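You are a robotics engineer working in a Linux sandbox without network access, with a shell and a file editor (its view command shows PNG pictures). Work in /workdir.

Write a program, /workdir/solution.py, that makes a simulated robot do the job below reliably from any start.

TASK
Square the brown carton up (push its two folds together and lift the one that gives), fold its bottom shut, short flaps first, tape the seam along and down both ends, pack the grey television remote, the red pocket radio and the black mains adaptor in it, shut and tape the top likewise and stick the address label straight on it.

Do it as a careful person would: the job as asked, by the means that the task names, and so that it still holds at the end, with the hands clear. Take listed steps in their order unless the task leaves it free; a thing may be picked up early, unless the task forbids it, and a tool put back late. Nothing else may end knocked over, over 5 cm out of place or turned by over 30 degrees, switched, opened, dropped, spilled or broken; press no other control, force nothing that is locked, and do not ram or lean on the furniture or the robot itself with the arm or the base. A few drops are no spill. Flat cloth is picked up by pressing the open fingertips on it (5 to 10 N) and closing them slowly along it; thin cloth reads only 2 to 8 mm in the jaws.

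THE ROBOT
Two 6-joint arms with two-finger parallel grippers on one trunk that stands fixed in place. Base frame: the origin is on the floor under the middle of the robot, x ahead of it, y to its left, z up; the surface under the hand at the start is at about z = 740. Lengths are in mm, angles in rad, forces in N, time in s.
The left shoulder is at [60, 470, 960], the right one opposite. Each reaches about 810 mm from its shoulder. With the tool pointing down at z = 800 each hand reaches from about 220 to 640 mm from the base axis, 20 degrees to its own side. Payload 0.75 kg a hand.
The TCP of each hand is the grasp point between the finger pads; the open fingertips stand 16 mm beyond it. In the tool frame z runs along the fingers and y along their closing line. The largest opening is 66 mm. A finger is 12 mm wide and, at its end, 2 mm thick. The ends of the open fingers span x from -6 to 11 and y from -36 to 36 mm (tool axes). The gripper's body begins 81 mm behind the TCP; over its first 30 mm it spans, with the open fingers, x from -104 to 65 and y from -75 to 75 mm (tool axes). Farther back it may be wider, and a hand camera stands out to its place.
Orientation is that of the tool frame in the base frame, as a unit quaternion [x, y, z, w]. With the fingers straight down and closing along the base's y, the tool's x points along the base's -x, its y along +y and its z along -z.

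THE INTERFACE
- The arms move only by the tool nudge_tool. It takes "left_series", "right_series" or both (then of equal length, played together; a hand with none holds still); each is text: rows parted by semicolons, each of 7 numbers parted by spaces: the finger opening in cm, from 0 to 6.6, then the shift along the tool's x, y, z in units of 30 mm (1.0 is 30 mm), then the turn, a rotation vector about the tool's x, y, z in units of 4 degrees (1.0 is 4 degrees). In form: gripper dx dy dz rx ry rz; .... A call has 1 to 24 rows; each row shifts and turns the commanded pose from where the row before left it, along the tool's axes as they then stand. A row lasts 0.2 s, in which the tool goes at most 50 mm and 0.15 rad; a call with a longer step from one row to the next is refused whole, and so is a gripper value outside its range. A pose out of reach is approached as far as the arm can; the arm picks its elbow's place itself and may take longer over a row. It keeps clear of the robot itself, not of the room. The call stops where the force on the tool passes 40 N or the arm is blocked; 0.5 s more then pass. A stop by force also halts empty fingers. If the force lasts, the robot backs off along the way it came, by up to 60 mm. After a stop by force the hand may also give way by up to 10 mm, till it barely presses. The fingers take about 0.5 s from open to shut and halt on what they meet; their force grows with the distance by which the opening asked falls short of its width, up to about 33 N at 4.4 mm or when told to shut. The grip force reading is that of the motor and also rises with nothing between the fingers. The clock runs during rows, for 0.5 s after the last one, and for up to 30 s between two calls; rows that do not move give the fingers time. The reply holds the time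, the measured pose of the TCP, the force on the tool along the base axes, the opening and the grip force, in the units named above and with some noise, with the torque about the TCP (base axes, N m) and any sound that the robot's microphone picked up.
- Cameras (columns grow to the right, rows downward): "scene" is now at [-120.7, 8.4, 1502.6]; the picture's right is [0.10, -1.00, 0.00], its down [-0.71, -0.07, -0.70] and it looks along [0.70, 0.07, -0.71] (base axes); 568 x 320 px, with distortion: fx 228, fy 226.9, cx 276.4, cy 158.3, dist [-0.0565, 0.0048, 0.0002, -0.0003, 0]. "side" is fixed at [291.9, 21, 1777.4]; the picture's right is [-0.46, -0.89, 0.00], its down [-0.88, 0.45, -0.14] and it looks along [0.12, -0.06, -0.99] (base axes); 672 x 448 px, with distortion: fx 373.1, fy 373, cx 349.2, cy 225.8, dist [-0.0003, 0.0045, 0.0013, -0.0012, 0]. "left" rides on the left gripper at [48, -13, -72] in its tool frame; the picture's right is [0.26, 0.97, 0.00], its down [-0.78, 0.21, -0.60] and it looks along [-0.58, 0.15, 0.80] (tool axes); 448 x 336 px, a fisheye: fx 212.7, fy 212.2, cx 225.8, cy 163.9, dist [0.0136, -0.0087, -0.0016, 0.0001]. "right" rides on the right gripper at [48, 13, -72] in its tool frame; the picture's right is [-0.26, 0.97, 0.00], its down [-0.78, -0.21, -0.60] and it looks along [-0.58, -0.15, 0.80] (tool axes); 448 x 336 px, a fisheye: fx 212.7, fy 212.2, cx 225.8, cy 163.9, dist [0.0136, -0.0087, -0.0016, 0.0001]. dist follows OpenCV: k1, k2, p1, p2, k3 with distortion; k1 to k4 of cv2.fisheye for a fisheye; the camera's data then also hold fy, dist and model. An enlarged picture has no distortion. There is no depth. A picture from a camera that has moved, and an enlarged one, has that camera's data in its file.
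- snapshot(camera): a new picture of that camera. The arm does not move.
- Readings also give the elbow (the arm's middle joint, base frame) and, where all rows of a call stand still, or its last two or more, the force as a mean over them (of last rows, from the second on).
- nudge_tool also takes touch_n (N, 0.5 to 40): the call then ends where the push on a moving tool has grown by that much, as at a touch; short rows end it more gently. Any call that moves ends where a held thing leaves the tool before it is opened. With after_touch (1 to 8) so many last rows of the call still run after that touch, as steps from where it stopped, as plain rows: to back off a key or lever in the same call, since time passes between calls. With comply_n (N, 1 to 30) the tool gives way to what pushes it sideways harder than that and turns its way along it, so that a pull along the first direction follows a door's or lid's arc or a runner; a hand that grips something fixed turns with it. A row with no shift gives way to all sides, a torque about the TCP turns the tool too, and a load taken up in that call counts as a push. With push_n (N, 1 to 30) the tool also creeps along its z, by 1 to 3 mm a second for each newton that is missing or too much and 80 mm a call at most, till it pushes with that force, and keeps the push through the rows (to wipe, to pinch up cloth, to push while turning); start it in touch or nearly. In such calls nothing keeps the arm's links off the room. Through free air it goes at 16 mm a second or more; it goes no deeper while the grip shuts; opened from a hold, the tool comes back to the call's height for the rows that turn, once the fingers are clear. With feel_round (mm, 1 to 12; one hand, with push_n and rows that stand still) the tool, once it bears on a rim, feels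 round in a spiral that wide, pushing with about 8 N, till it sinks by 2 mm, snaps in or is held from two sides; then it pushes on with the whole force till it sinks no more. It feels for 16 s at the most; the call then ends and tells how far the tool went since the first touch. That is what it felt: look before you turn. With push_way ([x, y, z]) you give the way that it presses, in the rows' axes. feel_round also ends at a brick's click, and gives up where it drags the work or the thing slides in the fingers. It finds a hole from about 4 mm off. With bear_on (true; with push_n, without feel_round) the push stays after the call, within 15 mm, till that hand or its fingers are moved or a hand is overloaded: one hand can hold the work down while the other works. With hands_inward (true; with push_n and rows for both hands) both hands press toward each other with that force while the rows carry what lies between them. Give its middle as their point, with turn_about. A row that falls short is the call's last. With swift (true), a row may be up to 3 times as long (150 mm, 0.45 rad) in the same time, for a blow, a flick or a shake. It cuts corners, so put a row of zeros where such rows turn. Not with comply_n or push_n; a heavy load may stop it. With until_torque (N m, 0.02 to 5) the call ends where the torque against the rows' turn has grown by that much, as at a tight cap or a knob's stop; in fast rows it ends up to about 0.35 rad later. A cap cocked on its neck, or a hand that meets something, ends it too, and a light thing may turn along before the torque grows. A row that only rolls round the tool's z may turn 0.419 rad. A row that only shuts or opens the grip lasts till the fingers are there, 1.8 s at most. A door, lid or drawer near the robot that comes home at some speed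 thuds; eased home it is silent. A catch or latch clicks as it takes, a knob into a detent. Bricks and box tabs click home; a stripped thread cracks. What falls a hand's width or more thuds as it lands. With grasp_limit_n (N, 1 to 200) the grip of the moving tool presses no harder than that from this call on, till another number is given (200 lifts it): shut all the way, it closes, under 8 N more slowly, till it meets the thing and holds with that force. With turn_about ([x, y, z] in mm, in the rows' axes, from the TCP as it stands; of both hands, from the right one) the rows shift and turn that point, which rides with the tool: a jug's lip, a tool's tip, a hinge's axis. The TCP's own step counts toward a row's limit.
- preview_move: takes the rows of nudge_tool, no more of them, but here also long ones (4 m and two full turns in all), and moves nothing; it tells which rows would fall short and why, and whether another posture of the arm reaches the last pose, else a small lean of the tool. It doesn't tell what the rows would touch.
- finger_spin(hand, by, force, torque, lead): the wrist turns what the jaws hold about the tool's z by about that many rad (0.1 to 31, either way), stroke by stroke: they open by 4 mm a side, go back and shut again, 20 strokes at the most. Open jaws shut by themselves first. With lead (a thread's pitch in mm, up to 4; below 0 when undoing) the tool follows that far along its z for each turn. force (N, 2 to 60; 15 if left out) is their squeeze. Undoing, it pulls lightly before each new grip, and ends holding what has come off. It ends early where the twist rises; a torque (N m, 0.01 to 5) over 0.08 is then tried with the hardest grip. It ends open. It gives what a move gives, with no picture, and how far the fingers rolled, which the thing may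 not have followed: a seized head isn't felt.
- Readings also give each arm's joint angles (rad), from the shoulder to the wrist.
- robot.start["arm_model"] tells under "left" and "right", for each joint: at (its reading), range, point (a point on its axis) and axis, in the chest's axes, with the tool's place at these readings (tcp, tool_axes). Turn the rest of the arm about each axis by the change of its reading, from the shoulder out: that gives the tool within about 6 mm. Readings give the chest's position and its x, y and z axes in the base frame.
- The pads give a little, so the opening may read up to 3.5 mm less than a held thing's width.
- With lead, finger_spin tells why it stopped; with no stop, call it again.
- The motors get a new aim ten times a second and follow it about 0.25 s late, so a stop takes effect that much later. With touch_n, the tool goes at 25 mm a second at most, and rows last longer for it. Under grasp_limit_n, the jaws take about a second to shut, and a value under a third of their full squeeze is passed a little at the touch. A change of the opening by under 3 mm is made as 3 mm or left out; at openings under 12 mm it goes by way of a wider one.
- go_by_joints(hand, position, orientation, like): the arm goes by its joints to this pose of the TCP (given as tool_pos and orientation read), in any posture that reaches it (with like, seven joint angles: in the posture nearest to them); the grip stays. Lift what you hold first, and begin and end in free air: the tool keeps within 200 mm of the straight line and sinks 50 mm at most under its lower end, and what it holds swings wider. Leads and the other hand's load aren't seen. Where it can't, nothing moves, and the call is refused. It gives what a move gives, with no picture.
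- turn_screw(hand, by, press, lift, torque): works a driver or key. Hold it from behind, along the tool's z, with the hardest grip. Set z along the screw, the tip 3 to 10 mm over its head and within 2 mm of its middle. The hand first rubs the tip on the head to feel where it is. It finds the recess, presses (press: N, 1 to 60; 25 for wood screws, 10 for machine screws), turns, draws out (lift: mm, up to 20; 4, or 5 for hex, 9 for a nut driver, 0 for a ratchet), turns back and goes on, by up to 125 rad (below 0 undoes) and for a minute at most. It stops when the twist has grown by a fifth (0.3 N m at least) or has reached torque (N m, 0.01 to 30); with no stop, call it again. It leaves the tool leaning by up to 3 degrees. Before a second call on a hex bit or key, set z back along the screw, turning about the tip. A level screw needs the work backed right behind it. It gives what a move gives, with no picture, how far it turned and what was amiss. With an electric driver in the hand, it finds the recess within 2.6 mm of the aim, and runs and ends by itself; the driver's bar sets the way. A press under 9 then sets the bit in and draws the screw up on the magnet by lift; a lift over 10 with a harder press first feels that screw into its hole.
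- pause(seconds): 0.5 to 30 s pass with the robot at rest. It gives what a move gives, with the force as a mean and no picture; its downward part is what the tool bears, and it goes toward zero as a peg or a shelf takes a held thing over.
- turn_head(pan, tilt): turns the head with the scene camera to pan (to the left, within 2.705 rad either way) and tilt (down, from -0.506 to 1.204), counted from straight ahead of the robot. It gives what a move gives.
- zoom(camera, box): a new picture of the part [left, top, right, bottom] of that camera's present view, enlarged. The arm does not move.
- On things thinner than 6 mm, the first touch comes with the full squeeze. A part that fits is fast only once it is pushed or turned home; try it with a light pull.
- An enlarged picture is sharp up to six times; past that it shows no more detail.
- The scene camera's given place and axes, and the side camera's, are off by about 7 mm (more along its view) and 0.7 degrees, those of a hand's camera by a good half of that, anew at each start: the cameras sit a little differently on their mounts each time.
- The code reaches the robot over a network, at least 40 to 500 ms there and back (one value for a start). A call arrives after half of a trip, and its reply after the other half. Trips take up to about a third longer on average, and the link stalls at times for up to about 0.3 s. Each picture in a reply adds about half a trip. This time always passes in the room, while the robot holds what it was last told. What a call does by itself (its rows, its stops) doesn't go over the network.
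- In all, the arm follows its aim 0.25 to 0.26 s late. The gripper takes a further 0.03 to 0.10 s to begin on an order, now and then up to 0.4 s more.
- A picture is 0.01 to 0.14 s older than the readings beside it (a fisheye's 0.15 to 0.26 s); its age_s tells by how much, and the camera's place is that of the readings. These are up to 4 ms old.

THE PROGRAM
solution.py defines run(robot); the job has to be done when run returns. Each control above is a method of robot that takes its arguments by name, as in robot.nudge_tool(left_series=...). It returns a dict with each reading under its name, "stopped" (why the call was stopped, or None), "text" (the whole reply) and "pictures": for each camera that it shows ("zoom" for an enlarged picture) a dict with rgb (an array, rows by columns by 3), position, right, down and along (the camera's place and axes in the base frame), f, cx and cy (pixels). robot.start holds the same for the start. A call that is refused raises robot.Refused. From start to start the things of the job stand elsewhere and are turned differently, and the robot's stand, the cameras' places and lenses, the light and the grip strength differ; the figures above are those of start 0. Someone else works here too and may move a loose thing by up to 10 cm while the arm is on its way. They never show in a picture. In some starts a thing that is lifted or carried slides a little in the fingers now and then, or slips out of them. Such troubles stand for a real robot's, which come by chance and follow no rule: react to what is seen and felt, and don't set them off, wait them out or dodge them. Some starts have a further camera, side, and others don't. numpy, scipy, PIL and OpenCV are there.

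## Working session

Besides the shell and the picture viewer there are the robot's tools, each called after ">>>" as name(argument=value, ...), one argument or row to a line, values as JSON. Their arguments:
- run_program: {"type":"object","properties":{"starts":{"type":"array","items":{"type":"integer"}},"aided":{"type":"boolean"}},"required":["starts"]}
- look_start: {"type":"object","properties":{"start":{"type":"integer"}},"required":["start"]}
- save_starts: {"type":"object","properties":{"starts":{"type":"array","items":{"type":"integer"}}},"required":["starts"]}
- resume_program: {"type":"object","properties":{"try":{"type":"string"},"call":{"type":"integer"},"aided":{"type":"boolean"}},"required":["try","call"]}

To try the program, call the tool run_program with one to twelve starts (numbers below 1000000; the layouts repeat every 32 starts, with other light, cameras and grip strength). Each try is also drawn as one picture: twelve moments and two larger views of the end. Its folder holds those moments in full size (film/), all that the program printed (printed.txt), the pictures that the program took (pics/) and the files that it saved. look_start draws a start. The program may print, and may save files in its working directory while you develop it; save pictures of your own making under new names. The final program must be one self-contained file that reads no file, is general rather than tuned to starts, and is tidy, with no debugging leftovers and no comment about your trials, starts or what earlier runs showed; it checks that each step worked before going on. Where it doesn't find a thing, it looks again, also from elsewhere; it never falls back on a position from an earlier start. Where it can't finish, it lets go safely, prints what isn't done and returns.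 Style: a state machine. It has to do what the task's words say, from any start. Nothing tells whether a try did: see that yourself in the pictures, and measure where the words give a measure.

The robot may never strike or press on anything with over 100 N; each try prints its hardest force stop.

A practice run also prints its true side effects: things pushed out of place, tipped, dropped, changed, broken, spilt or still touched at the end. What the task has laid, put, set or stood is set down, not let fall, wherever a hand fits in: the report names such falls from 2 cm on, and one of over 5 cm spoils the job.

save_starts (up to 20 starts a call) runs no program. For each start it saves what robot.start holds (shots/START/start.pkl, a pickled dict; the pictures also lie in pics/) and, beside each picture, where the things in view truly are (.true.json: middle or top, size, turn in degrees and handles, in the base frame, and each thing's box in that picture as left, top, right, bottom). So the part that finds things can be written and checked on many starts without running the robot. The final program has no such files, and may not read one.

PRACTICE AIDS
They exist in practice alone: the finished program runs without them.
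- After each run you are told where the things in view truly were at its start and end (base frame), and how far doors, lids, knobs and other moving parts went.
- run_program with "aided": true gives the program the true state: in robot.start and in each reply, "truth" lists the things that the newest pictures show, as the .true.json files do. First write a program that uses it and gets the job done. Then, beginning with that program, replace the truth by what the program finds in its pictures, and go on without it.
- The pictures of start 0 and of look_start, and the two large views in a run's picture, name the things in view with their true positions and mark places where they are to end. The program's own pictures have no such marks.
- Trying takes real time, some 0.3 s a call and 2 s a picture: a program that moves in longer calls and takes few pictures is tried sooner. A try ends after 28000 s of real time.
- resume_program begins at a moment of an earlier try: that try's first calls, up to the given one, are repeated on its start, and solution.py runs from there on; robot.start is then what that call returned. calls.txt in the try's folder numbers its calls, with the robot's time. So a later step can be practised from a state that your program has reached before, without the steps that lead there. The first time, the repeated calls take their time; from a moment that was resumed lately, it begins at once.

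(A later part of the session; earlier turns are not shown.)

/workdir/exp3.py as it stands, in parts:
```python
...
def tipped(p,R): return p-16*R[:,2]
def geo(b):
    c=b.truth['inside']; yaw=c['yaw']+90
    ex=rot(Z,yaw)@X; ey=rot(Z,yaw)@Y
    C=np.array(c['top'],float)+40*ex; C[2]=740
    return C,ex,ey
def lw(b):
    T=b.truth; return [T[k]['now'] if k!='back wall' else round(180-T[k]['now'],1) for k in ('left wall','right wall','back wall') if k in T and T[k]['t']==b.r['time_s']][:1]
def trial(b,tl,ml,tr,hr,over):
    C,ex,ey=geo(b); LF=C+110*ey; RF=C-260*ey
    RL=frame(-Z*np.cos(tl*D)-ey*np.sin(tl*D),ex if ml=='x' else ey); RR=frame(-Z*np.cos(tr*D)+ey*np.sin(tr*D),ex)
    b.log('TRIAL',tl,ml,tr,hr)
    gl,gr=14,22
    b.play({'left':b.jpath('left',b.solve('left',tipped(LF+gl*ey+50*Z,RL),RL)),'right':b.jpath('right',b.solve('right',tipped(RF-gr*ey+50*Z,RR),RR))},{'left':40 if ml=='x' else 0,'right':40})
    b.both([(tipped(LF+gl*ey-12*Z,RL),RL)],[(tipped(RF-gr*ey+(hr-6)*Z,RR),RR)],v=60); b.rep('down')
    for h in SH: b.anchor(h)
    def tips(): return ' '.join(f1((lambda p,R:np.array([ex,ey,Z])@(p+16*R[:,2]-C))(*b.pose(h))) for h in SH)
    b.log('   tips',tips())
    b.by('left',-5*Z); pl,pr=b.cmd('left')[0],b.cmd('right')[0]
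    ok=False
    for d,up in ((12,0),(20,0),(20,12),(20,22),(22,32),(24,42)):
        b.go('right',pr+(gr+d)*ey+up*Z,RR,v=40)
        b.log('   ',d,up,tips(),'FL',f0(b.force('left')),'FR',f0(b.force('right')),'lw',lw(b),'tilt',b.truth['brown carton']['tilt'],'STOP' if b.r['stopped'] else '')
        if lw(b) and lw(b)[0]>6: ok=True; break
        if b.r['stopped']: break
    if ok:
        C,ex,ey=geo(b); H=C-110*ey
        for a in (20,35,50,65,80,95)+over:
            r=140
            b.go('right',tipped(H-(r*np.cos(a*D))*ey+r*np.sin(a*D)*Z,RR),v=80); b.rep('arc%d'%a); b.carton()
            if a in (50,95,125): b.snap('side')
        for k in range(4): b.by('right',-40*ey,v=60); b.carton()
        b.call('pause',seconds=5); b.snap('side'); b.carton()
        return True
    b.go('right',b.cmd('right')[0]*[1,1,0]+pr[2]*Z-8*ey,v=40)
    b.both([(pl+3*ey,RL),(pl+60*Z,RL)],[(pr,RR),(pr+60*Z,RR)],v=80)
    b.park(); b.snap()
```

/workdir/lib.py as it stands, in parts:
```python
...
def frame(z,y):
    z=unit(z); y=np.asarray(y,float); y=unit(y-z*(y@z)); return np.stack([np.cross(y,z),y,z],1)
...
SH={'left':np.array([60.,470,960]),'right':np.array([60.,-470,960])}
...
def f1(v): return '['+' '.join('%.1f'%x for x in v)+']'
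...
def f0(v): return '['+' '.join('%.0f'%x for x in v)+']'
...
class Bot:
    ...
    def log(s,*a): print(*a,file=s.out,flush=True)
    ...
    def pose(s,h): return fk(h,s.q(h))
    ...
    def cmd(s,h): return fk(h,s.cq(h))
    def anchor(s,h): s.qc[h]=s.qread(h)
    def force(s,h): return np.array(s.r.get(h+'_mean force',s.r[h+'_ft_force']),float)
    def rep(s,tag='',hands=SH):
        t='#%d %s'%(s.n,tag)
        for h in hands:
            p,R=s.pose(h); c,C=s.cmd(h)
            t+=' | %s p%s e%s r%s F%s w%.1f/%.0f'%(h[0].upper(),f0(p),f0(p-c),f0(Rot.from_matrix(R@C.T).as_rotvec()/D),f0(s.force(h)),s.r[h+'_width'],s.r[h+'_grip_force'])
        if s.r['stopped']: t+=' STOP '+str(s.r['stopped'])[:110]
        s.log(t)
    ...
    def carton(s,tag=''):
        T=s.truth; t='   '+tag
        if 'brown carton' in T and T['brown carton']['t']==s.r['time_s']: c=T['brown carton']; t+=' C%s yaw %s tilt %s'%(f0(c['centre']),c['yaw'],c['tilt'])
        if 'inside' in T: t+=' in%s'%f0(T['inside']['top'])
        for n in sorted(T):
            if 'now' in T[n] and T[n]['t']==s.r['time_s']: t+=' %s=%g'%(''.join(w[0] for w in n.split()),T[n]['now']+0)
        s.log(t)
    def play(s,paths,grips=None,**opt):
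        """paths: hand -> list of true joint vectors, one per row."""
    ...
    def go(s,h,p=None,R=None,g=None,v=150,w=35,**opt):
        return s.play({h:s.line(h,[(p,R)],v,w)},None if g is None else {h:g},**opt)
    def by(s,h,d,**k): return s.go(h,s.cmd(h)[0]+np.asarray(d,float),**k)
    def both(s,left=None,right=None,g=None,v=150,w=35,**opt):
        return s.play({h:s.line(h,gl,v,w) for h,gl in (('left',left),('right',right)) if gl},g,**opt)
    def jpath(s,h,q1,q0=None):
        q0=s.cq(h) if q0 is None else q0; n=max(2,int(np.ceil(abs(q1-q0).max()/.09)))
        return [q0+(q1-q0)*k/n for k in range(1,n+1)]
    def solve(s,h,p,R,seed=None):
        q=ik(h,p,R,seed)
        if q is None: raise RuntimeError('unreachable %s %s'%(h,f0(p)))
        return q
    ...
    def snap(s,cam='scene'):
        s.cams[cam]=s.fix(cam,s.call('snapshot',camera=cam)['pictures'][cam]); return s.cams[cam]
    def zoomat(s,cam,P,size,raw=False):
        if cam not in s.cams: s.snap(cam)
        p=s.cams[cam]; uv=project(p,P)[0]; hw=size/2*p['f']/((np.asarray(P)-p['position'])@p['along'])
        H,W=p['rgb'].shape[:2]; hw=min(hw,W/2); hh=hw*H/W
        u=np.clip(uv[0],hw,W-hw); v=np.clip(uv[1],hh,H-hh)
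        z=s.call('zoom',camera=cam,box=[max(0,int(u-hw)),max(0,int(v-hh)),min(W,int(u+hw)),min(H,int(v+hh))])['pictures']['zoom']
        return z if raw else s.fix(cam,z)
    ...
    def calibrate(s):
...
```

>>> run_program(
  starts=[0,29,13],
  aided=true,
)

```text
start 0: the program ran to its end; ended at 78 s after 45 calls; force stops 1, the hardest at 40 N; side effects: none; picture: runs/012_start0/film.png
truly, at the start (base frame, mm): brown carton middle [375.0, -80.0, 742.0], turned -90.0 degrees; grey television remote middle [340.0, 175.0, 750.0], turned -90.0 degrees; brown carton inside top [335.0, -80.0, 818.0], turned -90.0 degrees; red pocket radio middle [320.0, 92.0, 754.0], turned -90.0 degrees; black mains adaptor middle [495.0, 130.0, 755.0], turned -90.0 degrees; address label middle [579.0, -50.0, 815.0], turned -90.0 degrees; brown carton back wall middle [375.0, -230.0, 751.0], turned to 178.0 degrees (shut 90.0, open 0.0); brown carton back top flap middle [459.0, -230.0, 751.0], turned to 0.0 degrees (shut 90.0, open 0.0); brown carton back bottom flap middle [291.0, -230.0, 751.0], turned to 0.0 degrees (shut 90.0, open 0.0); brown carton left wall middle [375.0, -45.0, 748.0], turned to 2.0 degrees (shut 90.0, open 0.0); brown carton front top flap middle [459.0, -80.0, 742.0], turned to 0.0 degrees (shut 90.0, open 0.0); brown carton front bottom flap middle [291.0, -80.0, 742.0], turned to 0.0 degrees (shut 90.0, open 0.0); brown carton left top flap middle [455.0, -45.0, 748.0], turned to 0.0 degrees (shut 90.0, open 0.0); brown carton left bottom flap middle [295.0, -45.0, 748.0], turned to 0.0 degrees (shut 90.0, open 0.0); label feeder middle [605.0, -50.0, 777.0], turned -90.0 degrees; red tape gun middle [405.0, -460.0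, 769.0], turned 10.0 degrees
truly, at the end (base frame, mm): brown carton middle [398.0, 33.0, 765.0], turned -98.0 degrees; grey television remote middle [339.0, 182.0, 750.0], turned -91.0 degrees; brown carton inside top [360.0, 30.0, 842.0], turned -98.0 degrees; red pocket radio middle [322.0, 98.0, 754.0], turned -87.0 degrees; black mains adaptor middle [495.0, 130.0, 755.0], turned -90.0 degrees; address label middle [579.0, -50.0, 815.0], turned -90.0 degrees; red tape gun middle [405.0, -460.0, 769.0], turned 10.0 degrees; brass thumb nut middle [542.0, -374.0, 1374.0], turned -90.0 degrees; brown carton left bottom flap middle [324.0, 78.0, 777.0], turned to 0.2 degrees (shut 90.0, open 0.0); brown carton left wall middle [403.0, 67.0, 776.0], turned to 2.0 degrees (shut 90.0, open 0.0); mug middle [70.0, -810.0, 847.0], turned 110.0 degrees
truly, parts that move: brown carton back wall turns from 90 (shut) to 0 (open) degrees: 178 at the start, 178 to 178 on the way, 178 at the end; brown carton back top flap turns from 90 (shut) to 0 (open) degrees: 0 at the start, -0.7 to 0 on the way, -0.7 at the end; brown carton back bottom flap turns from 90 (shut) to 0 (open) degrees: 0 at the start, 0 to 0.1 on the way, 0.1 at the end; brown carton left wall turns from 90 (shut) to 0 (open) degrees: 2 at the start, 2 to 2 on the way, 2 at the end; brown carton front top flap turns from 90 (shut) to 0 (open) degrees: 0 at the start, 0 to 1.3 on the way, 0.7 at the end; brown carton front bottom flap turns from 90 (shut) to 0 (open) degrees: 0 at the start, 0 to 0.4 on the way, 0.2 at the end; brown carton left top flap turns from 90 (shut) to 0 (open) degrees: 0 at the start, -1.1 to 0 on the way, -0.5 at the end; brown carton left bottom flap turns from 90 (shut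) to 0 (open) degrees: 0 at the start, 0 to 0.3 on the way, 0.2 at the end

start 29: the program ran to its end; ended at 70 s after 41 calls; force stops 2, the hardest at 40 N; side effects: none; picture: runs/012_start29/film.png
truly, at the start (base frame, mm): brown carton middle [425.0, -130.0, 742.0], turned -90.0 degrees; grey television remote middle [390.0, 125.0, 750.0], turned -90.0 degrees; brown carton inside top [385.0, -130.0, 818.0], turned -90.0 degrees; red pocket radio middle [370.0, 42.0, 754.0], turned -90.0 degrees; black mains adaptor middle [545.0, 80.0, 755.0], turned -90.0 degrees; address label middle [629.0, -100.0, 815.0], turned -90.0 degrees; brown carton left bottom flap middle [345.0, -95.0, 748.0], turned to 0.0 degrees (shut 90.0, open 0.0); brown carton front bottom flap middle [341.0, -130.0, 742.0], turned to 0.0 degrees (shut 90.0, open 0.0); brown carton left wall middle [425.0, -95.0, 748.0], turned to 2.0 degrees (shut 90.0, open 0.0); brown carton back bottom flap middle [341.0, -280.0, 751.0], turned to 0.0 degrees (shut 90.0, open 0.0); brown carton back wall middle [425.0, -280.0, 751.0], turned to 178.0 degrees (shut 90.0, open 0.0); brown carton right bottom flap middle [345.0, -315.0, 744.0], turned to -0.0 degrees (shut 90.0, open 0.0); brown carton left top flap middle [505.0, -95.0, 748.0], turned to 0.0 degrees (shut 90.0, open 0.0); brown carton front top flap middle [509.0, -130.0, 742.0], turned to 0.0 degrees (shut 90.0, open 0.0); brown carton back top flap middle [509.0, -280.0, 751.0], turned to 0.0 degrees (shut 90.0, open 0.0); label feeder middle [655.0, -100.0, 777.0], turned -90.0 degrees
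truly, at the end (base frame, mm): brown carton middle [430.0, -68.0, 742.0], turned -89.0 degrees; grey television remote middle [390.0, 125.0, 750.0], turned -90.0 degrees; brown carton inside top [390.0, -69.0, 818.0], turned -89.0 degrees; red pocket radio middle [388.0, 69.0, 754.0], turned -89.0 degrees; black mains adaptor middle [545.0, 80.0, 755.0], turned -90.0 degrees; address label middle [629.0, -100.0, 815.0], turned -90.0 degrees; red tape gun middle [455.0, -510.0, 769.0], turned 10.0 degrees; brown carton right bottom flap middle [351.0, -254.0, 744.0], turned to -0.0 degrees (shut 90.0, open 0.0); brown carton right wall middle [431.0, -254.0, 744.0], turned to 2.0 degrees (shut 90.0, open 0.0); brown carton back bottom flap middle [347.0, -219.0, 751.0], turned to 0.0 degrees (shut 90.0, open 0.0)
truly, parts that move: brown carton left bottom flap turns from 90 (shut) to 0 (open) degrees: 0 at the start, 0 to 0 on the way, 0 at the end; brown carton front bottom flap turns from 90 (shut) to 0 (open) degrees: 0 at the start, 0 to 0.1 on the way, 0.1 at the end; brown carton left wall turns from 90 (shut) to 0 (open) degrees: 2 at the start, 2 to 2 on the way, 2 at the end; brown carton back bottom flap turns from 90 (shut) to 0 (open) degrees: 0 at the start, 0 to 0 on the way, 0 at the end; brown carton back wall turns from 90 (shut) to 0 (open) degrees: 178 at the start, 178 to 178 on the way, 178 at the end; brown carton right bottom flap turns from 90 (shut) to 0 (open) degrees: -0 at the start, -0 to -0 on the way, -0 at the end; brown carton left top flap turns from 90 (shut) to 0 (open) degrees: 0 at the start, 0 to 0 on the way, 0 at the end; brown carton front top flap turns from 90 (shut) to 0 (open) degrees: 0 at the start, 0 to 0.1 on the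 way, 0.1 at the end

start 13: the program ran to its end; ended at 77 s after 45 calls; force stops 1, the hardest at 40 N; side effects: none; picture: runs/012_start13/film.png
truly, at the start (base frame, mm): brown carton middle [383.0, -131.0, 742.0], turned -88.0 degrees; grey television remote middle [367.0, 111.0, 750.0], turned -88.0 degrees; brown carton inside top [343.0, -132.0, 818.0], turned -88.0 degrees; red pocket radio middle [323.0, 44.0, 754.0], turned 89.0 degrees; black mains adaptor middle [545.0, 80.0, 755.0], turned -90.0 degrees; address label middle [629.0, -100.0, 815.0], turned -90.0 degrees; brown carton back wall middle [388.0, -280.0, 751.0], turned to 178.0 degrees (shut 90.0, open 0.0); brown carton back bottom flap middle [304.0, -283.0, 751.0], turned to 0.0 degrees (shut 90.0, open 0.0); brown carton front bottom flap middle [299.0, -133.0, 742.0], turned to 0.0 degrees (shut 90.0, open 0.0); brown carton left wall middle [381.0, -96.0, 748.0], turned to 2.0 degrees (shut 90.0, open 0.0); brown carton back top flap middle [471.0, -278.0, 751.0], turned to 0.0 degrees (shut 90.0, open 0.0); brown carton right bottom flap middle [309.0, -318.0, 744.0], turned to -0.0 degrees (shut 90.0, open 0.0); brown carton left bottom flap middle [302.0, -98.0, 748.0], turned to 0.0 degrees (shut 90.0, open 0.0); brown carton front top flap middle [466.0, -128.0, 742.0], turned to 0.0 degrees (shut 90.0, open 0.0); brown carton left top flap middle [461.0, -93.0, 748.0], turned to 0.0 degrees (shut 90.0, open 0.0); label feeder middle [655.0, -100.0, 777.0], turned -90.0 degrees
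truly, at the end (base frame, mm): brown carton middle [382.0, -59.0, 742.0], turned -85.0 degrees; grey television remote middle [365.0, 126.0, 750.0], turned -87.0 degrees; brown carton inside top [342.0, -62.0, 818.0], turned -85.0 degrees; red pocket radio middle [322.0, 84.0, 766.0], turned 93.0 degrees; black mains adaptor middle [545.0, 80.0, 755.0], turned -90.0 degrees; address label middle [629.0, -100.0, 815.0], turned -90.0 degrees; red tape gun middle [455.0, -510.0, 769.0], turned 10.0 degrees; brown carton right bottom flap middle [317.0, -250.0, 744.0], turned to 0.1 degrees (shut 90.0, open 0.0); brown carton right wall middle [396.0, -244.0, 744.0], turned to 2.0 degrees (shut 90.0, open 0.0); brown carton back bottom flap middle [310.0, -215.0, 751.0], turned to 0.0 degrees (shut 90.0, open 0.0); brown carton back wall middle [394.0, -209.0, 751.0], turned to 178.0 degrees (shut 90.0, open 0.0)
truly, parts that move: brown carton back wall turns from 90 (shut) to 0 (open) degrees: 178 at the start, 178 to 178 on the way, 178 at the end; brown carton back bottom flap turns from 90 (shut) to 0 (open) degrees: 0 at the start, 0 to 0 on the way, 0 at the end; brown carton front bottom flap turns from 90 (shut) to 0 (open) degrees: 0 at the start, 0 to 0.1 on the way, 0.1 at the end; brown carton left wall turns from 90 (shut) to 0 (open) degrees: 2 at the start, 2 to 2.1 on the way, 2 at the end; brown carton back top flap turns from 90 (shut) to 0 (open) degrees: 0 at the start, 0 to 0 on the way, 0 at the end; brown carton right bottom flap turns from 90 (shut) to 0 (open) degrees: -0 at the start, -0 to 0.1 on the way, 0.1 at the end; brown carton left bottom flap turns from 90 (shut) to 0 (open) degrees: 0 at the start, 0 to 0 on the way, 0 at the end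; brown carton front top flap turns from 90 (shut) to 0 (open) degrees: 0 at the start, 0 to 0.1 on the way, 0.1 at the end
```

```bash
cd /workdir; for s in 0 29 13; do echo == $s; grep -vE '^\[|^cal' runs/012_start$s/log.txt | cut -c1-170; done
```

```text
== 0
TRIAL 12 x -10 0
#7 down | L p[378 45 758] e[3 -2 14] r[-1 -1 -0] F[-2 4 17] w40.6/2 | R p[379 -357 756] e[4 3 6] r[1 -1 0] F[3 -0 6] w40.0/0
   tips [2.7 121.3 2.1] [4.1 -279.1 -0.1]
    12 0 [9.8 123.1 2.1] [2.7 -266.8 -0.4] FL [-8 16 20] FR [-14 -27 17] lw [2.0] tilt 0 
    20 0 [13.1 125.3 3.1] [3.3 -264.0 -0.1] FL [-2 3 1] FR [-3 -2 1] lw [2.0] tilt 0 STOP
TRIAL 30 y -10 0
#18 down | L p[398 61 755] e[9 3 13] r[-1 -1 0] F[-11 11 10] w0.0/26 | R p[378 -352 755] e[3 1 6] r[0 -1 0] F[1 1 10] w40.0/0
   tips [8.9 126.8 1.4] [2.8 -281.0 -0.5]
    12 0 [11.7 124.0 1.2] [2.5 -264.1 -0.3] FL [-10 12 13] FR [-12 -21 15] lw [2.0] tilt 0 
    20 0 [12.3 124.9 0.7] [2.3 -263.7 -0.5] FL [-9 12 14] FR [-14 -30 18] lw [2.0] tilt 0 
    20 12 [14.4 126.9 0.6] [-1.6 -261.0 0.6] FL [-8 14 15] FR [-9 -22 1] lw [2.0] tilt 0 
    20 22 [15.2 127.6 0.6] [-5.7 -260.4 2.3] FL [-8 13 14] FR [-2 -15 -10] lw [2.0] tilt 0 
    22 32 [15.2 127.6 0.6] [-5.3 -259.3 12.1] FL [-7 13 15] FR [-3 -17 -10] lw [2.0] tilt 2 
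    24 42 [15.8 127.1 1.1] [-4.4 -258.6 22.2] FL [-7 14 17] FR [-2 -19 -9] lw [2.0] tilt 3 
     #28 heard: thud
TRIAL 30 y 12 8
#33 down | L p[411 147 761] e[5 -9 19] r[-2 -1 1] F[-14 9 27] w0.0/26 | R p[364 -260 756] e[1 -1 -2] r[-0 -0 -0] F[-3 -3 5] w40.0/0
   tips [6.2 115.3 7.7] [1.3 -282.7 0.2]
    12 0 [11.2 116.3 7.6] [2.8 -260.4 -1.8] FL [-12 11 30] FR [-12 -19 12] lw [2.0] tilt 6 
    20 0 [13.6 119.2 7.5] [4.8 -257.1 -1.5] FL [-13 15 32] FR [-14 -28 17] lw [2.0] tilt 6 
    20 12 [14.0 120.2 6.6] [0.5 -257.0 -1.1] FL [-12 15 33] FR [-3 -16 -1] lw [2.0] tilt 6 
    20 22 [14.0 120.2 6.6] [-5.3 -257.3 0.8] FL [-11 15 32] FR [3 -9 -12] lw [2.0] tilt 6 
    22 32 [14.0 120.2 6.6] [-5.8 -257.9 9.4] FL [-9 14 31] FR [-2 -14 -11] lw [2.0] tilt 5 
    24 42 [14.8 119.9 7.1] [-5.2 -258.1 19.3] FL [-8 13 31] FR [-3 -15 -11] lw [2.0] tilt 3 
== 29
TRIAL 30 y -10 0
#7 down | L p[428 -5 764] e[3 -7 22] r[-2 -1 0] F[-9 8 16] w0.0/26 | R p[428 -404 757] e[3 5 7] r[1 -0 0] F[-0 -0 15] w40.5/1
   tips [3.4 116.2 9.9] [2.8 -276.9 1.0]
    12 0 [6.2 116.0 7.1] [3.3 -269.6 1.5] FL [-4 6 18] FR [-15 -26 17] lw [2.0] tilt 0 
    20 0 [7.1 116.6 7.2] [2.6 -269.6 1.2] FL [7 -4 0] FR [3 2 5] lw [2.0] tilt 0 STOP
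TRIAL 30 y 12 8
#17 down | L p[435 3 765] e[6 -4 23] r[-2 -1 1] F[-10 10 12] w0.0/26 | R p[432 -410 761] e[3 0 4] r[0 -1 -0] F[1 -1 6] w40.0/0
   tips [6.6 119.1 11.2] [3.6 -281.6 5.8]
    12 0 [6.9 117.6 9.5] [2.6 -253.2 5.1] FL [-10 8 14] FR [-12 -6 3] lw [2.0] tilt 0 
    20 0 [7.9 118.4 9.5] [1.2 -249.1 4.9] FL [-8 9 14] FR [-10 -9 4] lw [2.0] tilt 0 
    20 12 [9.3 118.6 10.2] [-4.5 -247.9 5.2] FL [-7 7 14] FR [-2 -6 -10] lw [2.0] tilt 0 
    20 22 [9.0 118.9 9.0] [-6.0 -242.3 12.8] FL [-7 8 13] FR [-2 -1 -9] lw [2.0] tilt 0 
    22 32 [9.0 118.9 9.0] [-5.5 -239.8 23.1] FL [-7 8 14] FR [-2 -1 -10] lw [2.0] tilt 0 
    24 42 [9.0 118.9 9.0] [-6.1 -237.5 33.0] FL [-7 7 13] FR [-2 -1 -10] lw [2.0] tilt 0 
TRIAL 30 y 12 6
#30 down | L p[436 23 783] e[0 0 0] r[0 0 0] F[-1 0 1] w0.0/26 | R p[431 -381 757] e[0 0 0] r[0 0 0] F[2 -1 -2] w40.0/0 STOP stopped in row 6 (left hand): the force on th
   tips [12.9 109.4 30.0] [0.1 -282.0 1.7]
    12 0 [14.2 110.1 30.2] [-1.4 -251.7 4.1] FL [0 1 3] FR [-10 -4 3] lw [2.0] tilt 0 
    20 0 [14.2 110.1 30.2] [-0.9 -243.3 5.5] FL [-0 1 3] FR [-11 -4 4] lw [2.0] tilt 0 
    20 12 [14.2 110.1 30.2] [-5.3 -242.8 5.8] FL [-1 1 3] FR [-2 -2 -10] lw [2.0] tilt 0 
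    20 22 [14.2 110.1 30.2] [-5.6 -243.2 14.5] FL [-1 1 2] FR [-0 -0 -10] lw [2.0] tilt 0 
    22 32 [14.2 110.1 30.2] [-5.5 -240.5 24.0] FL [-0 1 3] FR [0 -0 -9] lw [2.0] tilt 0 
    24 42 [13.9 110.3 29.1] [-6.1 -238.8 33.5] FL [-0 1 3] FR [-2 0 -10] lw [2.0] tilt 0 
== 13
TRIAL 30 y 12 8
#6 down | L p[383 -7 765] e[5 -9 23] r[-2 -1 0] F[-7 6 16] w0.0/26 | R p[397 -413 763] e[4 2 5] r[1 -0 -0] F[-1 -1 5] w40.0/0
   tips [4.9 114.8 11.2] [4.1 -279.6 7.5]
    12 0 [7.1 113.2 9.6] [3.2 -259.6 6.7] FL [-7 9 18] FR [-7 -19 10] lw [2.0] tilt 0 
    20 0 [9.1 114.4 9.6] [3.3 -256.3 6.9] FL [-6 10 21] FR [-7 -22 10] lw [2.0] tilt 0 
    20 12 [9.1 114.6 9.5] [-1.3 -253.9 7.5] FL [-5 10 19] FR [-2 -19 -6] lw [2.0] tilt 0 
    20 22 [9.9 115.5 8.4] [-3.6 -252.7 13.5] FL [-5 10 19] FR [-1 -17 -9] lw [2.0] tilt 1 
    22 32 [10.1 115.2 9.5] [-4.5 -251.8 23.8] FL [-6 12 22] FR [-2 -18 -10] lw [2.1] tilt 2 
    24 42 [10.2 115.6 9.4] [-4.4 -250.6 33.5] FL [-6 13 22] FR [-3 -18 -10] lw [2.1] tilt 4 
TRIAL 30 y -10 0
#20 down | L p[379 25 785] e[0 0 0] r[0 0 0] F[4 -4 -0] w0.0/0 | R p[402 -377 758] e[0 0 0] r[0 0 0] F[2 -2 -2] w39.5/0 STOP stopped in row 6 (left hand): the force on th
   tips [8.2 114.1 31.6] [2.4 -282.3 2.2]
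    12 0 [7.7 114.4 31.3] [-0.9 -249.6 6.0] FL [0 -2 3] FR [-11 -8 4] lw [2.0] tilt 0 
    20 0 [7.7 114.4 31.3] [0.0 -242.8 6.0] FL [1 -1 3] FR [-11 -8 4] lw [2.0] tilt 0 
    20 12 [7.2 115.0 30.7] [-4.8 -242.7 7.1] FL [0 -1 2] FR [-3 -2 -7] lw [2.0] tilt 0 
    20 22 [7.2 115.0 30.7] [-6.1 -242.6 14.6] FL [0 -1 3] FR [-4 -2 -9] lw [2.0] tilt 0 
    22 32 [7.2 115.0 30.7] [-5.7 -240.0 25.1] FL [-1 0 3] FR [-2 -2 -9] lw [2.0] tilt 0 
    24 42 [7.2 115.0 30.7] [-5.7 -238.1 34.4] FL [0 0 2] FR [-2 -2 -9] lw [2.0] tilt 0 
TRIAL 30 y 12 10
#34 down | L p[381 30 771] e[4 -10 30] r[-2 -1 0] F[-5 5 24] w0.0/0 | R p[400 -375 764] e[1 1 4] r[0 0 -0] F[-3 -1 5] w40.0/0
   tips [3.4 112.8 17.9] [1.1 -280.7 7.9]
    12 0 [3.9 111.8 16.3] [-2.5 -246.5 6.8] FL [-8 6 27] FR [-8 -5 5] lw [2.0] tilt 0 
    20 0 [4.3 111.7 16.4] [-2.0 -244.9 7.0] FL [-7 6 26] FR [-11 -10 7] lw [2.0] tilt 0 
    20 12 [4.8 111.1 17.0] [-7.3 -244.2 7.6] FL [-7 6 27] FR [-2 -6 -8] lw [2.0] tilt 0 
    20 22 [4.8 111.1 17.0] [-8.8 -243.9 17.2] FL [-7 6 26] FR [-1 -6 -10] lw [2.0] tilt 2 
    22 32 [4.6 111.5 15.9] [-7.2 -243.5 26.1] FL [-6 5 25] FR [-3 -7 -10] lw [2.0] tilt 3 
    24 42 [4.6 111.5 15.9] [-5.7 -242.3 35.3] FL [-6 6 26] FR [-3 -7 -10] lw [2.0] tilt 4 
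```

```bash
cd /workdir; python3 - <<'E'
s=open('exp3.py').read()
a=s.index('def trial'); b=s.index("    if ok:")
s=s[:a]+'''def trial(b,tl,tr,g,over):
    C,ex,ey=geo(b); LF=C+110*ey; RF=C-260*ey
    RL=frame(-Z*np.cos(tl*D)-ey*np.sin(tl*D),ex); RR=frame(-Z*np.cos(tr*D)+ey*np.sin(tr*D),ey)
    b.log('TRIAL',tl,tr,g)
    gl=10
    b.play({'left':b.jpath('left',b.solve('left',tipped(LF+gl*ey+50*Z,RL),RL)),'right':b.jpath('right',b.solve('right',tipped(RF+50*Z,RR),RR))},{'left':40,'right':g})
    b.both([(tipped(LF+gl*ey-11*Z,RL),RL)],[(tipped(RF-5*Z,RR),RR)],v=60); b.rep('down'); b.carton()
    pr=b.cmd('right')[0]; b.anchor('left')
    def tips(): return ' '.join(f1((lambda p,R:np.array([ex,ey,Z])@(p+16*R[:,2]-C))(*b.pose(h))) for h in SH)
    b.log('   tips',tips())
    b.by('left',-5*Z); pl=b.cmd('left')[0]
    ok=False
    for d,up in ((22,0),(30,6),(30,18),(30,28),(32,38),(34,48)):
        b.go('right',pr+d*ey+up*Z,RR,v=40)
        b.log('   ',d,up,tips(),'FL',f0(b.force('left')),'FR',f0(b.force('right')),b.r['right_width'],'lw',lw(b),'tilt',b.truth['brown carton']['tilt'],'STOP' if b.r['stopped'] else '')
        if up==6: b.zoomat('side',RF,100)
        if lw(b) and lw(b)[0]>6: ok=True; break
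        if b.r['stopped']: break
'''+s[b:]
s=s.replace("H-(r*np.cos(a*D))*ey","H+(g/2-r*np.cos(a*D))*ey").replace("b.go('right',b.cmd('right')[0]*[1,1,0]+pr[2]*Z-8*ey,v=40)","b.go('right',b.cmd('right')[0]*[1,1,0]+(pr[2]+10)*Z-8*ey,v=40)").replace("[(pr,RR),(pr+60*Z,RR)]","[(pr+10*Z,RR),(pr+60*Z,RR)]")
open('exp3.py','w').write(s)
E
cat > solution.py <<'E'
import sys; sys.path.insert(0,'/workdir')
from exp3 import *
TR={0:[(14,14,16,()),(14,14,20,()),(14,14,13,())],
    22:[(16,14,16,(110,125)),(16,14,20,(110,125))],
    13:[(22,14,16,(110,)),(14,14,16,(110,))]}
def run(robot):
    b=Bot(robot,500); b.calibrate(); b.snap('side')
    for t in TR[b.start]:
        try:
            if trial(b,*t): break
        except RuntimeError as e: b.log('ERR',e)
E
```

```text
(no output)
```

>>> run_program(
  starts=[0,22,13],
  aided=true,
)

```text
start 0: the program ran to its end; ended at 34 s after 26 calls; force stops 3, the hardest at 40 N; side effects: parcel left is still touched; picture: runs/013_start0/film.png
truly, at the start (base frame, mm): brown carton middle [375.0, -80.0, 742.0], turned -90.0 degrees; grey television remote middle [340.0, 175.0, 750.0], turned -90.0 degrees; brown carton inside top [335.0, -80.0, 818.0], turned -90.0 degrees; red pocket radio middle [320.0, 92.0, 754.0], turned -90.0 degrees; black mains adaptor middle [495.0, 130.0, 755.0], turned -90.0 degrees; address label middle [579.0, -50.0, 815.0], turned -90.0 degrees; brown carton back wall middle [375.0, -230.0, 751.0], turned to 178.0 degrees (shut 90.0, open 0.0); brown carton back top flap middle [459.0, -230.0, 751.0], turned to 0.0 degrees (shut 90.0, open 0.0); brown carton back bottom flap middle [291.0, -230.0, 751.0], turned to 0.0 degrees (shut 90.0, open 0.0); brown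 carton left wall middle [375.0, -45.0, 748.0], turned to 2.0 degrees (shut 90.0, open 0.0); brown carton front top flap middle [459.0, -80.0, 742.0], turned to 0.0 degrees (shut 90.0, open 0.0); brown carton front bottom flap middle [291.0, -80.0, 742.0], turned to 0.0 degrees (shut 90.0, open 0.0); brown carton left top flap middle [455.0, -45.0, 748.0], turned to 0.0 degrees (shut 90.0, open 0.0); brown carton left bottom flap middle [295.0, -45.0, 748.0], turned to 0.0 degrees (shut 90.0, open 0.0); label feeder middle [605.0, -50.0, 777.0], turned -90.0 degrees; red tape gun middle [405.0, -460.0, 769.0], turned 10.0 degrees
truly, at the end (base frame, mm): brown carton middle [404.0, -52.0, 743.0], turned -90.0 degrees; grey television remote middle [340.0, 175.0, 750.0], turned -90.0 degrees; brown carton inside top [363.0, -52.0, 819.0], turned -90.0 degrees; red pocket radio middle [322.0, 105.0, 754.0], turned -79.0 degrees; black mains adaptor middle [495.0, 130.0, 755.0], turned -90.0 degrees; address label middle [579.0, -50.0, 815.0], turned -90.0 degrees; brown carton left wall middle [404.0, -8.0, 780.0], turned to 26.8 degrees (shut 90.0, open 0.0); brown carton left bottom flap middle [324.0, -8.0, 779.0], turned to 0.0 degrees (shut 90.0, open 0.0); brown carton left top flap middle [484.0, -8.0, 782.0], turned to -1.2 degrees (shut 90.0, open 0.0); red tape gun middle [405.0, -460.0, 769.0], turned 10.0 degrees; brown carton front bottom flap middle [320.0, -52.0, 742.0], turned to 1.3 degrees (shut 90.0, open 0.0); brown carton front top flap middle [488.0, -52.0, 744.0], turned to 0.6 degrees (shut 90.0, open 0.0); brown carton right wall middle [403.0, -230.0, 777.0], turned to 26.8 degrees (shut 90.0, open 0.0); brown carton right bottom flap middle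 [323.0, -229.0, 775.0], turned to 0.0 degrees (shut 90.0, open 0.0); brown carton back wall middle [403.0, -186.0, 814.0], turned to 153.2 degrees (shut 90.0, open 0.0); brown carton back bottom flap middle [319.0, -185.0, 813.0], turned to 0.0 degrees (shut 90.0, open 0.0)
truly, parts that move: brown carton back wall turns from 90 (shut) to 0 (open) degrees: 178 at the start, 118.4 to 178 on the way, 153.2 at the end; brown carton back top flap turns from 90 (shut) to 0 (open) degrees: 0 at the start, -0.4 to 0 on the way, -0.4 at the end; brown carton back bottom flap turns from 90 (shut) to 0 (open) degrees: 0 at the start, 0 to 0 on the way, 0 at the end; brown carton left wall turns from 90 (shut) to 0 (open) degrees: 2 at the start, 2 to 61.6 on the way, 26.8 at the end; brown carton front top flap turns from 90 (shut) to 0 (open) degrees: 0 at the start, 0 to 0.6 on the way, 0.6 at the end; brown carton front bottom flap turns from 90 (shut) to 0 (open) degrees: 0 at the start, 0 to 1.3 on the way, 1.3 at the end; brown carton left top flap turns from 90 (shut) to 0 (open) degrees: 0 at the start, -1.2 to 0 on the way, -1.2 at the end; brown carton left bottom flap turns from 90 (shut) to 0 (open) degrees: 0 at the start, 0 to 0 on the way, 0 at the end

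start 22: the program ran to its end; ended at 46 s after 30 calls; force stops 3, the hardest at 40 N; side effects: none; picture: runs/013_start22/film.png
truly, at the start (base frame, mm): brown carton middle [422.0, -155.0, 742.0], turned -87.0 degrees; grey television remote middle [403.0, 121.0, 750.0], turned -95.0 degrees; brown carton inside top [382.0, -157.0, 818.0], turned -87.0 degrees; red pocket radio middle [371.0, 48.0, 754.0], turned -89.0 degrees; black mains adaptor middle [567.0, 48.0, 755.0], turned -75.0 degrees; address label middle [642.0, -84.0, 815.0], turned -94.0 degrees; brown carton back bottom flap middle [345.0, -308.0, 751.0], turned to 0.0 degrees (shut 90.0, open 0.0); brown carton front bottom flap middle [338.0, -159.0, 742.0], turned to 0.0 degrees (shut 90.0, open 0.0); brown carton back wall middle [429.0, -304.0, 751.0], turned to 178.0 degrees (shut 90.0, open 0.0); brown carton left bottom flap middle [340.0, -123.0, 748.0], turned to 0.0 degrees (shut 90.0, open 0.0); brown carton right bottom flap middle [351.0, -343.0, 744.0], turned to -0.0 degrees (shut 90.0, open 0.0); brown carton left wall middle [420.0, -120.0, 748.0], turned to 2.0 degrees (shut 90.0, open 0.0); brown carton right wall middle [430.0, -340.0, 744.0], turned to 2.0 degrees (shut 90.0, open 0.0); brown carton back top flap middle [513.0, -300.0, 751.0], turned to 0.0 degrees (shut 90.0, open 0.0); brown carton front top flap middle [505.0, -151.0, 742.0], turned to 0.0 degrees (shut 90.0, open 0.0); brown carton left top flap middle [500.0, -116.0, 748.0], turned to 0.0 degrees (shut 90.0, open 0.0)
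truly, at the end (base frame, mm): brown carton middle [449.0, -131.0, 742.0], turned -90.0 degrees; grey television remote middle [403.0, 121.0, 750.0], turned -95.0 degrees; brown carton inside top [409.0, -131.0, 818.0], turned -90.0 degrees; red pocket radio middle [371.0, 48.0, 754.0], turned -89.0 degrees; black mains adaptor middle [567.0, 48.0, 755.0], turned -75.0 degrees; address label middle [642.0, -84.0, 815.0], turned -94.0 degrees; brown carton left wall middle [449.0, -90.0, 772.0], turned to 21.0 degrees (shut 90.0, open 0.0); brown carton left bottom flap middle [369.0, -90.0, 772.0], turned to 0.0 degrees (shut 90.0, open 0.0); brown carton left top flap middle [529.0, -90.0, 772.0], turned to 0.0 degrees (shut 90.0, open 0.0); red tape gun middle [443.0, -524.0, 769.0], turned 12.0 degrees; brown carton front bottom flap middle [365.0, -131.0, 742.0], turned to 0.1 degrees (shut 90.0, open 0.0); brown carton front top flap middle [533.0, -130.0, 742.0], turned to 0.4 degrees (shut 90.0, open 0.0); brown carton right wall middle [450.0, -312.0, 769.0], turned to 21.0 degrees (shut 90.0, open 0.0); brown carton right top flap middle [530.0, -311.0, 769.0], turned to 0.1 degrees (shut 90.0, open 0.0); brown carton right bottom flap middle [370.0, -312.0, 769.0], turned to 0.1 degrees (shut 90.0, open 0.0); brown carton back wall middle [450.0, -271.0, 799.0], turned to 159.0 degrees (shut 90.0, open 0.0)
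truly, parts that move: brown carton back bottom flap turns from 90 (shut) to 0 (open) degrees: 0 at the start, 0 to 0 on the way, 0 at the end; brown carton front bottom flap turns from 90 (shut) to 0 (open) degrees: 0 at the start, 0 to 0.1 on the way, 0.1 at the end; brown carton back wall turns from 90 (shut) to 0 (open) degrees: 178 at the start, 114.8 to 178 on the way, 159 at the end; brown carton left bottom flap turns from 90 (shut) to 0 (open) degrees: 0 at the start, 0 to 0 on the way, 0 at the end; brown carton right bottom flap turns from 90 (shut) to 0 (open) degrees: -0 at the start, -0 to 0.1 on the way, 0.1 at the end; brown carton left wall turns from 90 (shut) to 0 (open) degrees: 2 at the start, 2 to 65.2 on the way, 21 at the end; brown carton right wall turns from 90 (shut) to 0 (open) degrees: 2 at the start, 2 to 65.2 on the way, 21 at the end; brown carton back top flap turns from 90 (shut) to 0 (open) degrees: 0 at the start, 0 to 0 on the way, 0 at the end

start 13: the program ran to its end; ended at 47 s after 32 calls; force stops 1, the hardest at 40 N; side effects: none; picture: runs/013_start13/film.png
truly, at the start (base frame, mm): brown carton middle [383.0, -131.0, 742.0], turned -88.0 degrees; grey television remote middle [367.0, 111.0, 750.0], turned -88.0 degrees; brown carton inside top [343.0, -132.0, 818.0], turned -88.0 degrees; red pocket radio middle [323.0, 44.0, 754.0], turned 89.0 degrees; black mains adaptor middle [545.0, 80.0, 755.0], turned -90.0 degrees; address label middle [629.0, -100.0, 815.0], turned -90.0 degrees; brown carton back wall middle [388.0, -280.0, 751.0], turned to 178.0 degrees (shut 90.0, open 0.0); brown carton back bottom flap middle [304.0, -283.0, 751.0], turned to 0.0 degrees (shut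 90.0, open 0.0); brown carton front bottom flap middle [299.0, -133.0, 742.0], turned to 0.0 degrees (shut 90.0, open 0.0); brown carton left wall middle [381.0, -96.0, 748.0], turned to 2.0 degrees (shut 90.0, open 0.0); brown carton back top flap middle [471.0, -278.0, 751.0], turned to 0.0 degrees (shut 90.0, open 0.0); brown carton right bottom flap middle [309.0, -318.0, 744.0], turned to -0.0 degrees (shut 90.0, open 0.0); brown carton left bottom flap middle [302.0, -98.0, 748.0], turned to 0.0 degrees (shut 90.0, open 0.0); brown carton front top flap middle [466.0, -128.0, 742.0], turned to 0.0 degrees (shut 90.0, open 0.0); brown carton left top flap middle [461.0, -93.0, 748.0], turned to 0.0 degrees (shut 90.0, open 0.0); label feeder middle [655.0, -100.0, 777.0], turned -90.0 degrees
truly, at the end (base frame, mm): brown carton middle [396.0, -127.0, 742.0], turned -91.0 degrees; grey television remote middle [367.0, 111.0, 750.0], turned -88.0 degrees; brown carton inside top [356.0, -126.0, 818.0], turned -91.0 degrees; red pocket radio middle [322.0, 46.0, 754.0], turned 90.0 degrees; black mains adaptor middle [545.0, 80.0, 755.0], turned -90.0 degrees; address label middle [629.0, -100.0, 815.0], turned -90.0 degrees; red tape gun middle [455.0, -510.0, 769.0], turned 10.0 degrees; brown carton right bottom flap middle [312.0, -310.0, 744.0], turned to 0.2 degrees (shut 90.0, open 0.0); brown carton back bottom flap middle [309.0, -275.0, 751.0], turned to 0.0 degrees (shut 90.0, open 0.0); brown carton back wall middle [392.0, -277.0, 751.0], turned to 178.0 degrees (shut 90.0, open 0.0); brown carton back top flap middle [476.0, -279.0, 751.0], turned to 0.0 degrees (shut 90.0, open 0.0)
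truly, parts that move: brown carton back wall turns from 90 (shut) to 0 (open) degrees: 178 at the start, 178 to 178 on the way, 178 at the end; brown carton back bottom flap turns from 90 (shut) to 0 (open) degrees: 0 at the start, 0 to 0 on the way, 0 at the end; brown carton front bottom flap turns from 90 (shut) to 0 (open) degrees: 0 at the start, 0 to 0 on the way, -0 at the end; brown carton left wall turns from 90 (shut) to 0 (open) degrees: 2 at the start, 2 to 2 on the way, 2 at the end; brown carton back top flap turns from 90 (shut) to 0 (open) degrees: 0 at the start, 0 to 0 on the way, 0 at the end; brown carton right bottom flap turns from 90 (shut) to 0 (open) degrees: -0 at the start, -0 to 0.2 on the way, 0.2 at the end; brown carton left bottom flap turns from 90 (shut) to 0 (open) degrees: 0 at the start, 0 to 0 on the way, 0 at the end; brown carton front top flap turns from 90 (shut) to 0 (open) degrees: 0 at the start, 0 to 0 on the way, -0 at the end
```

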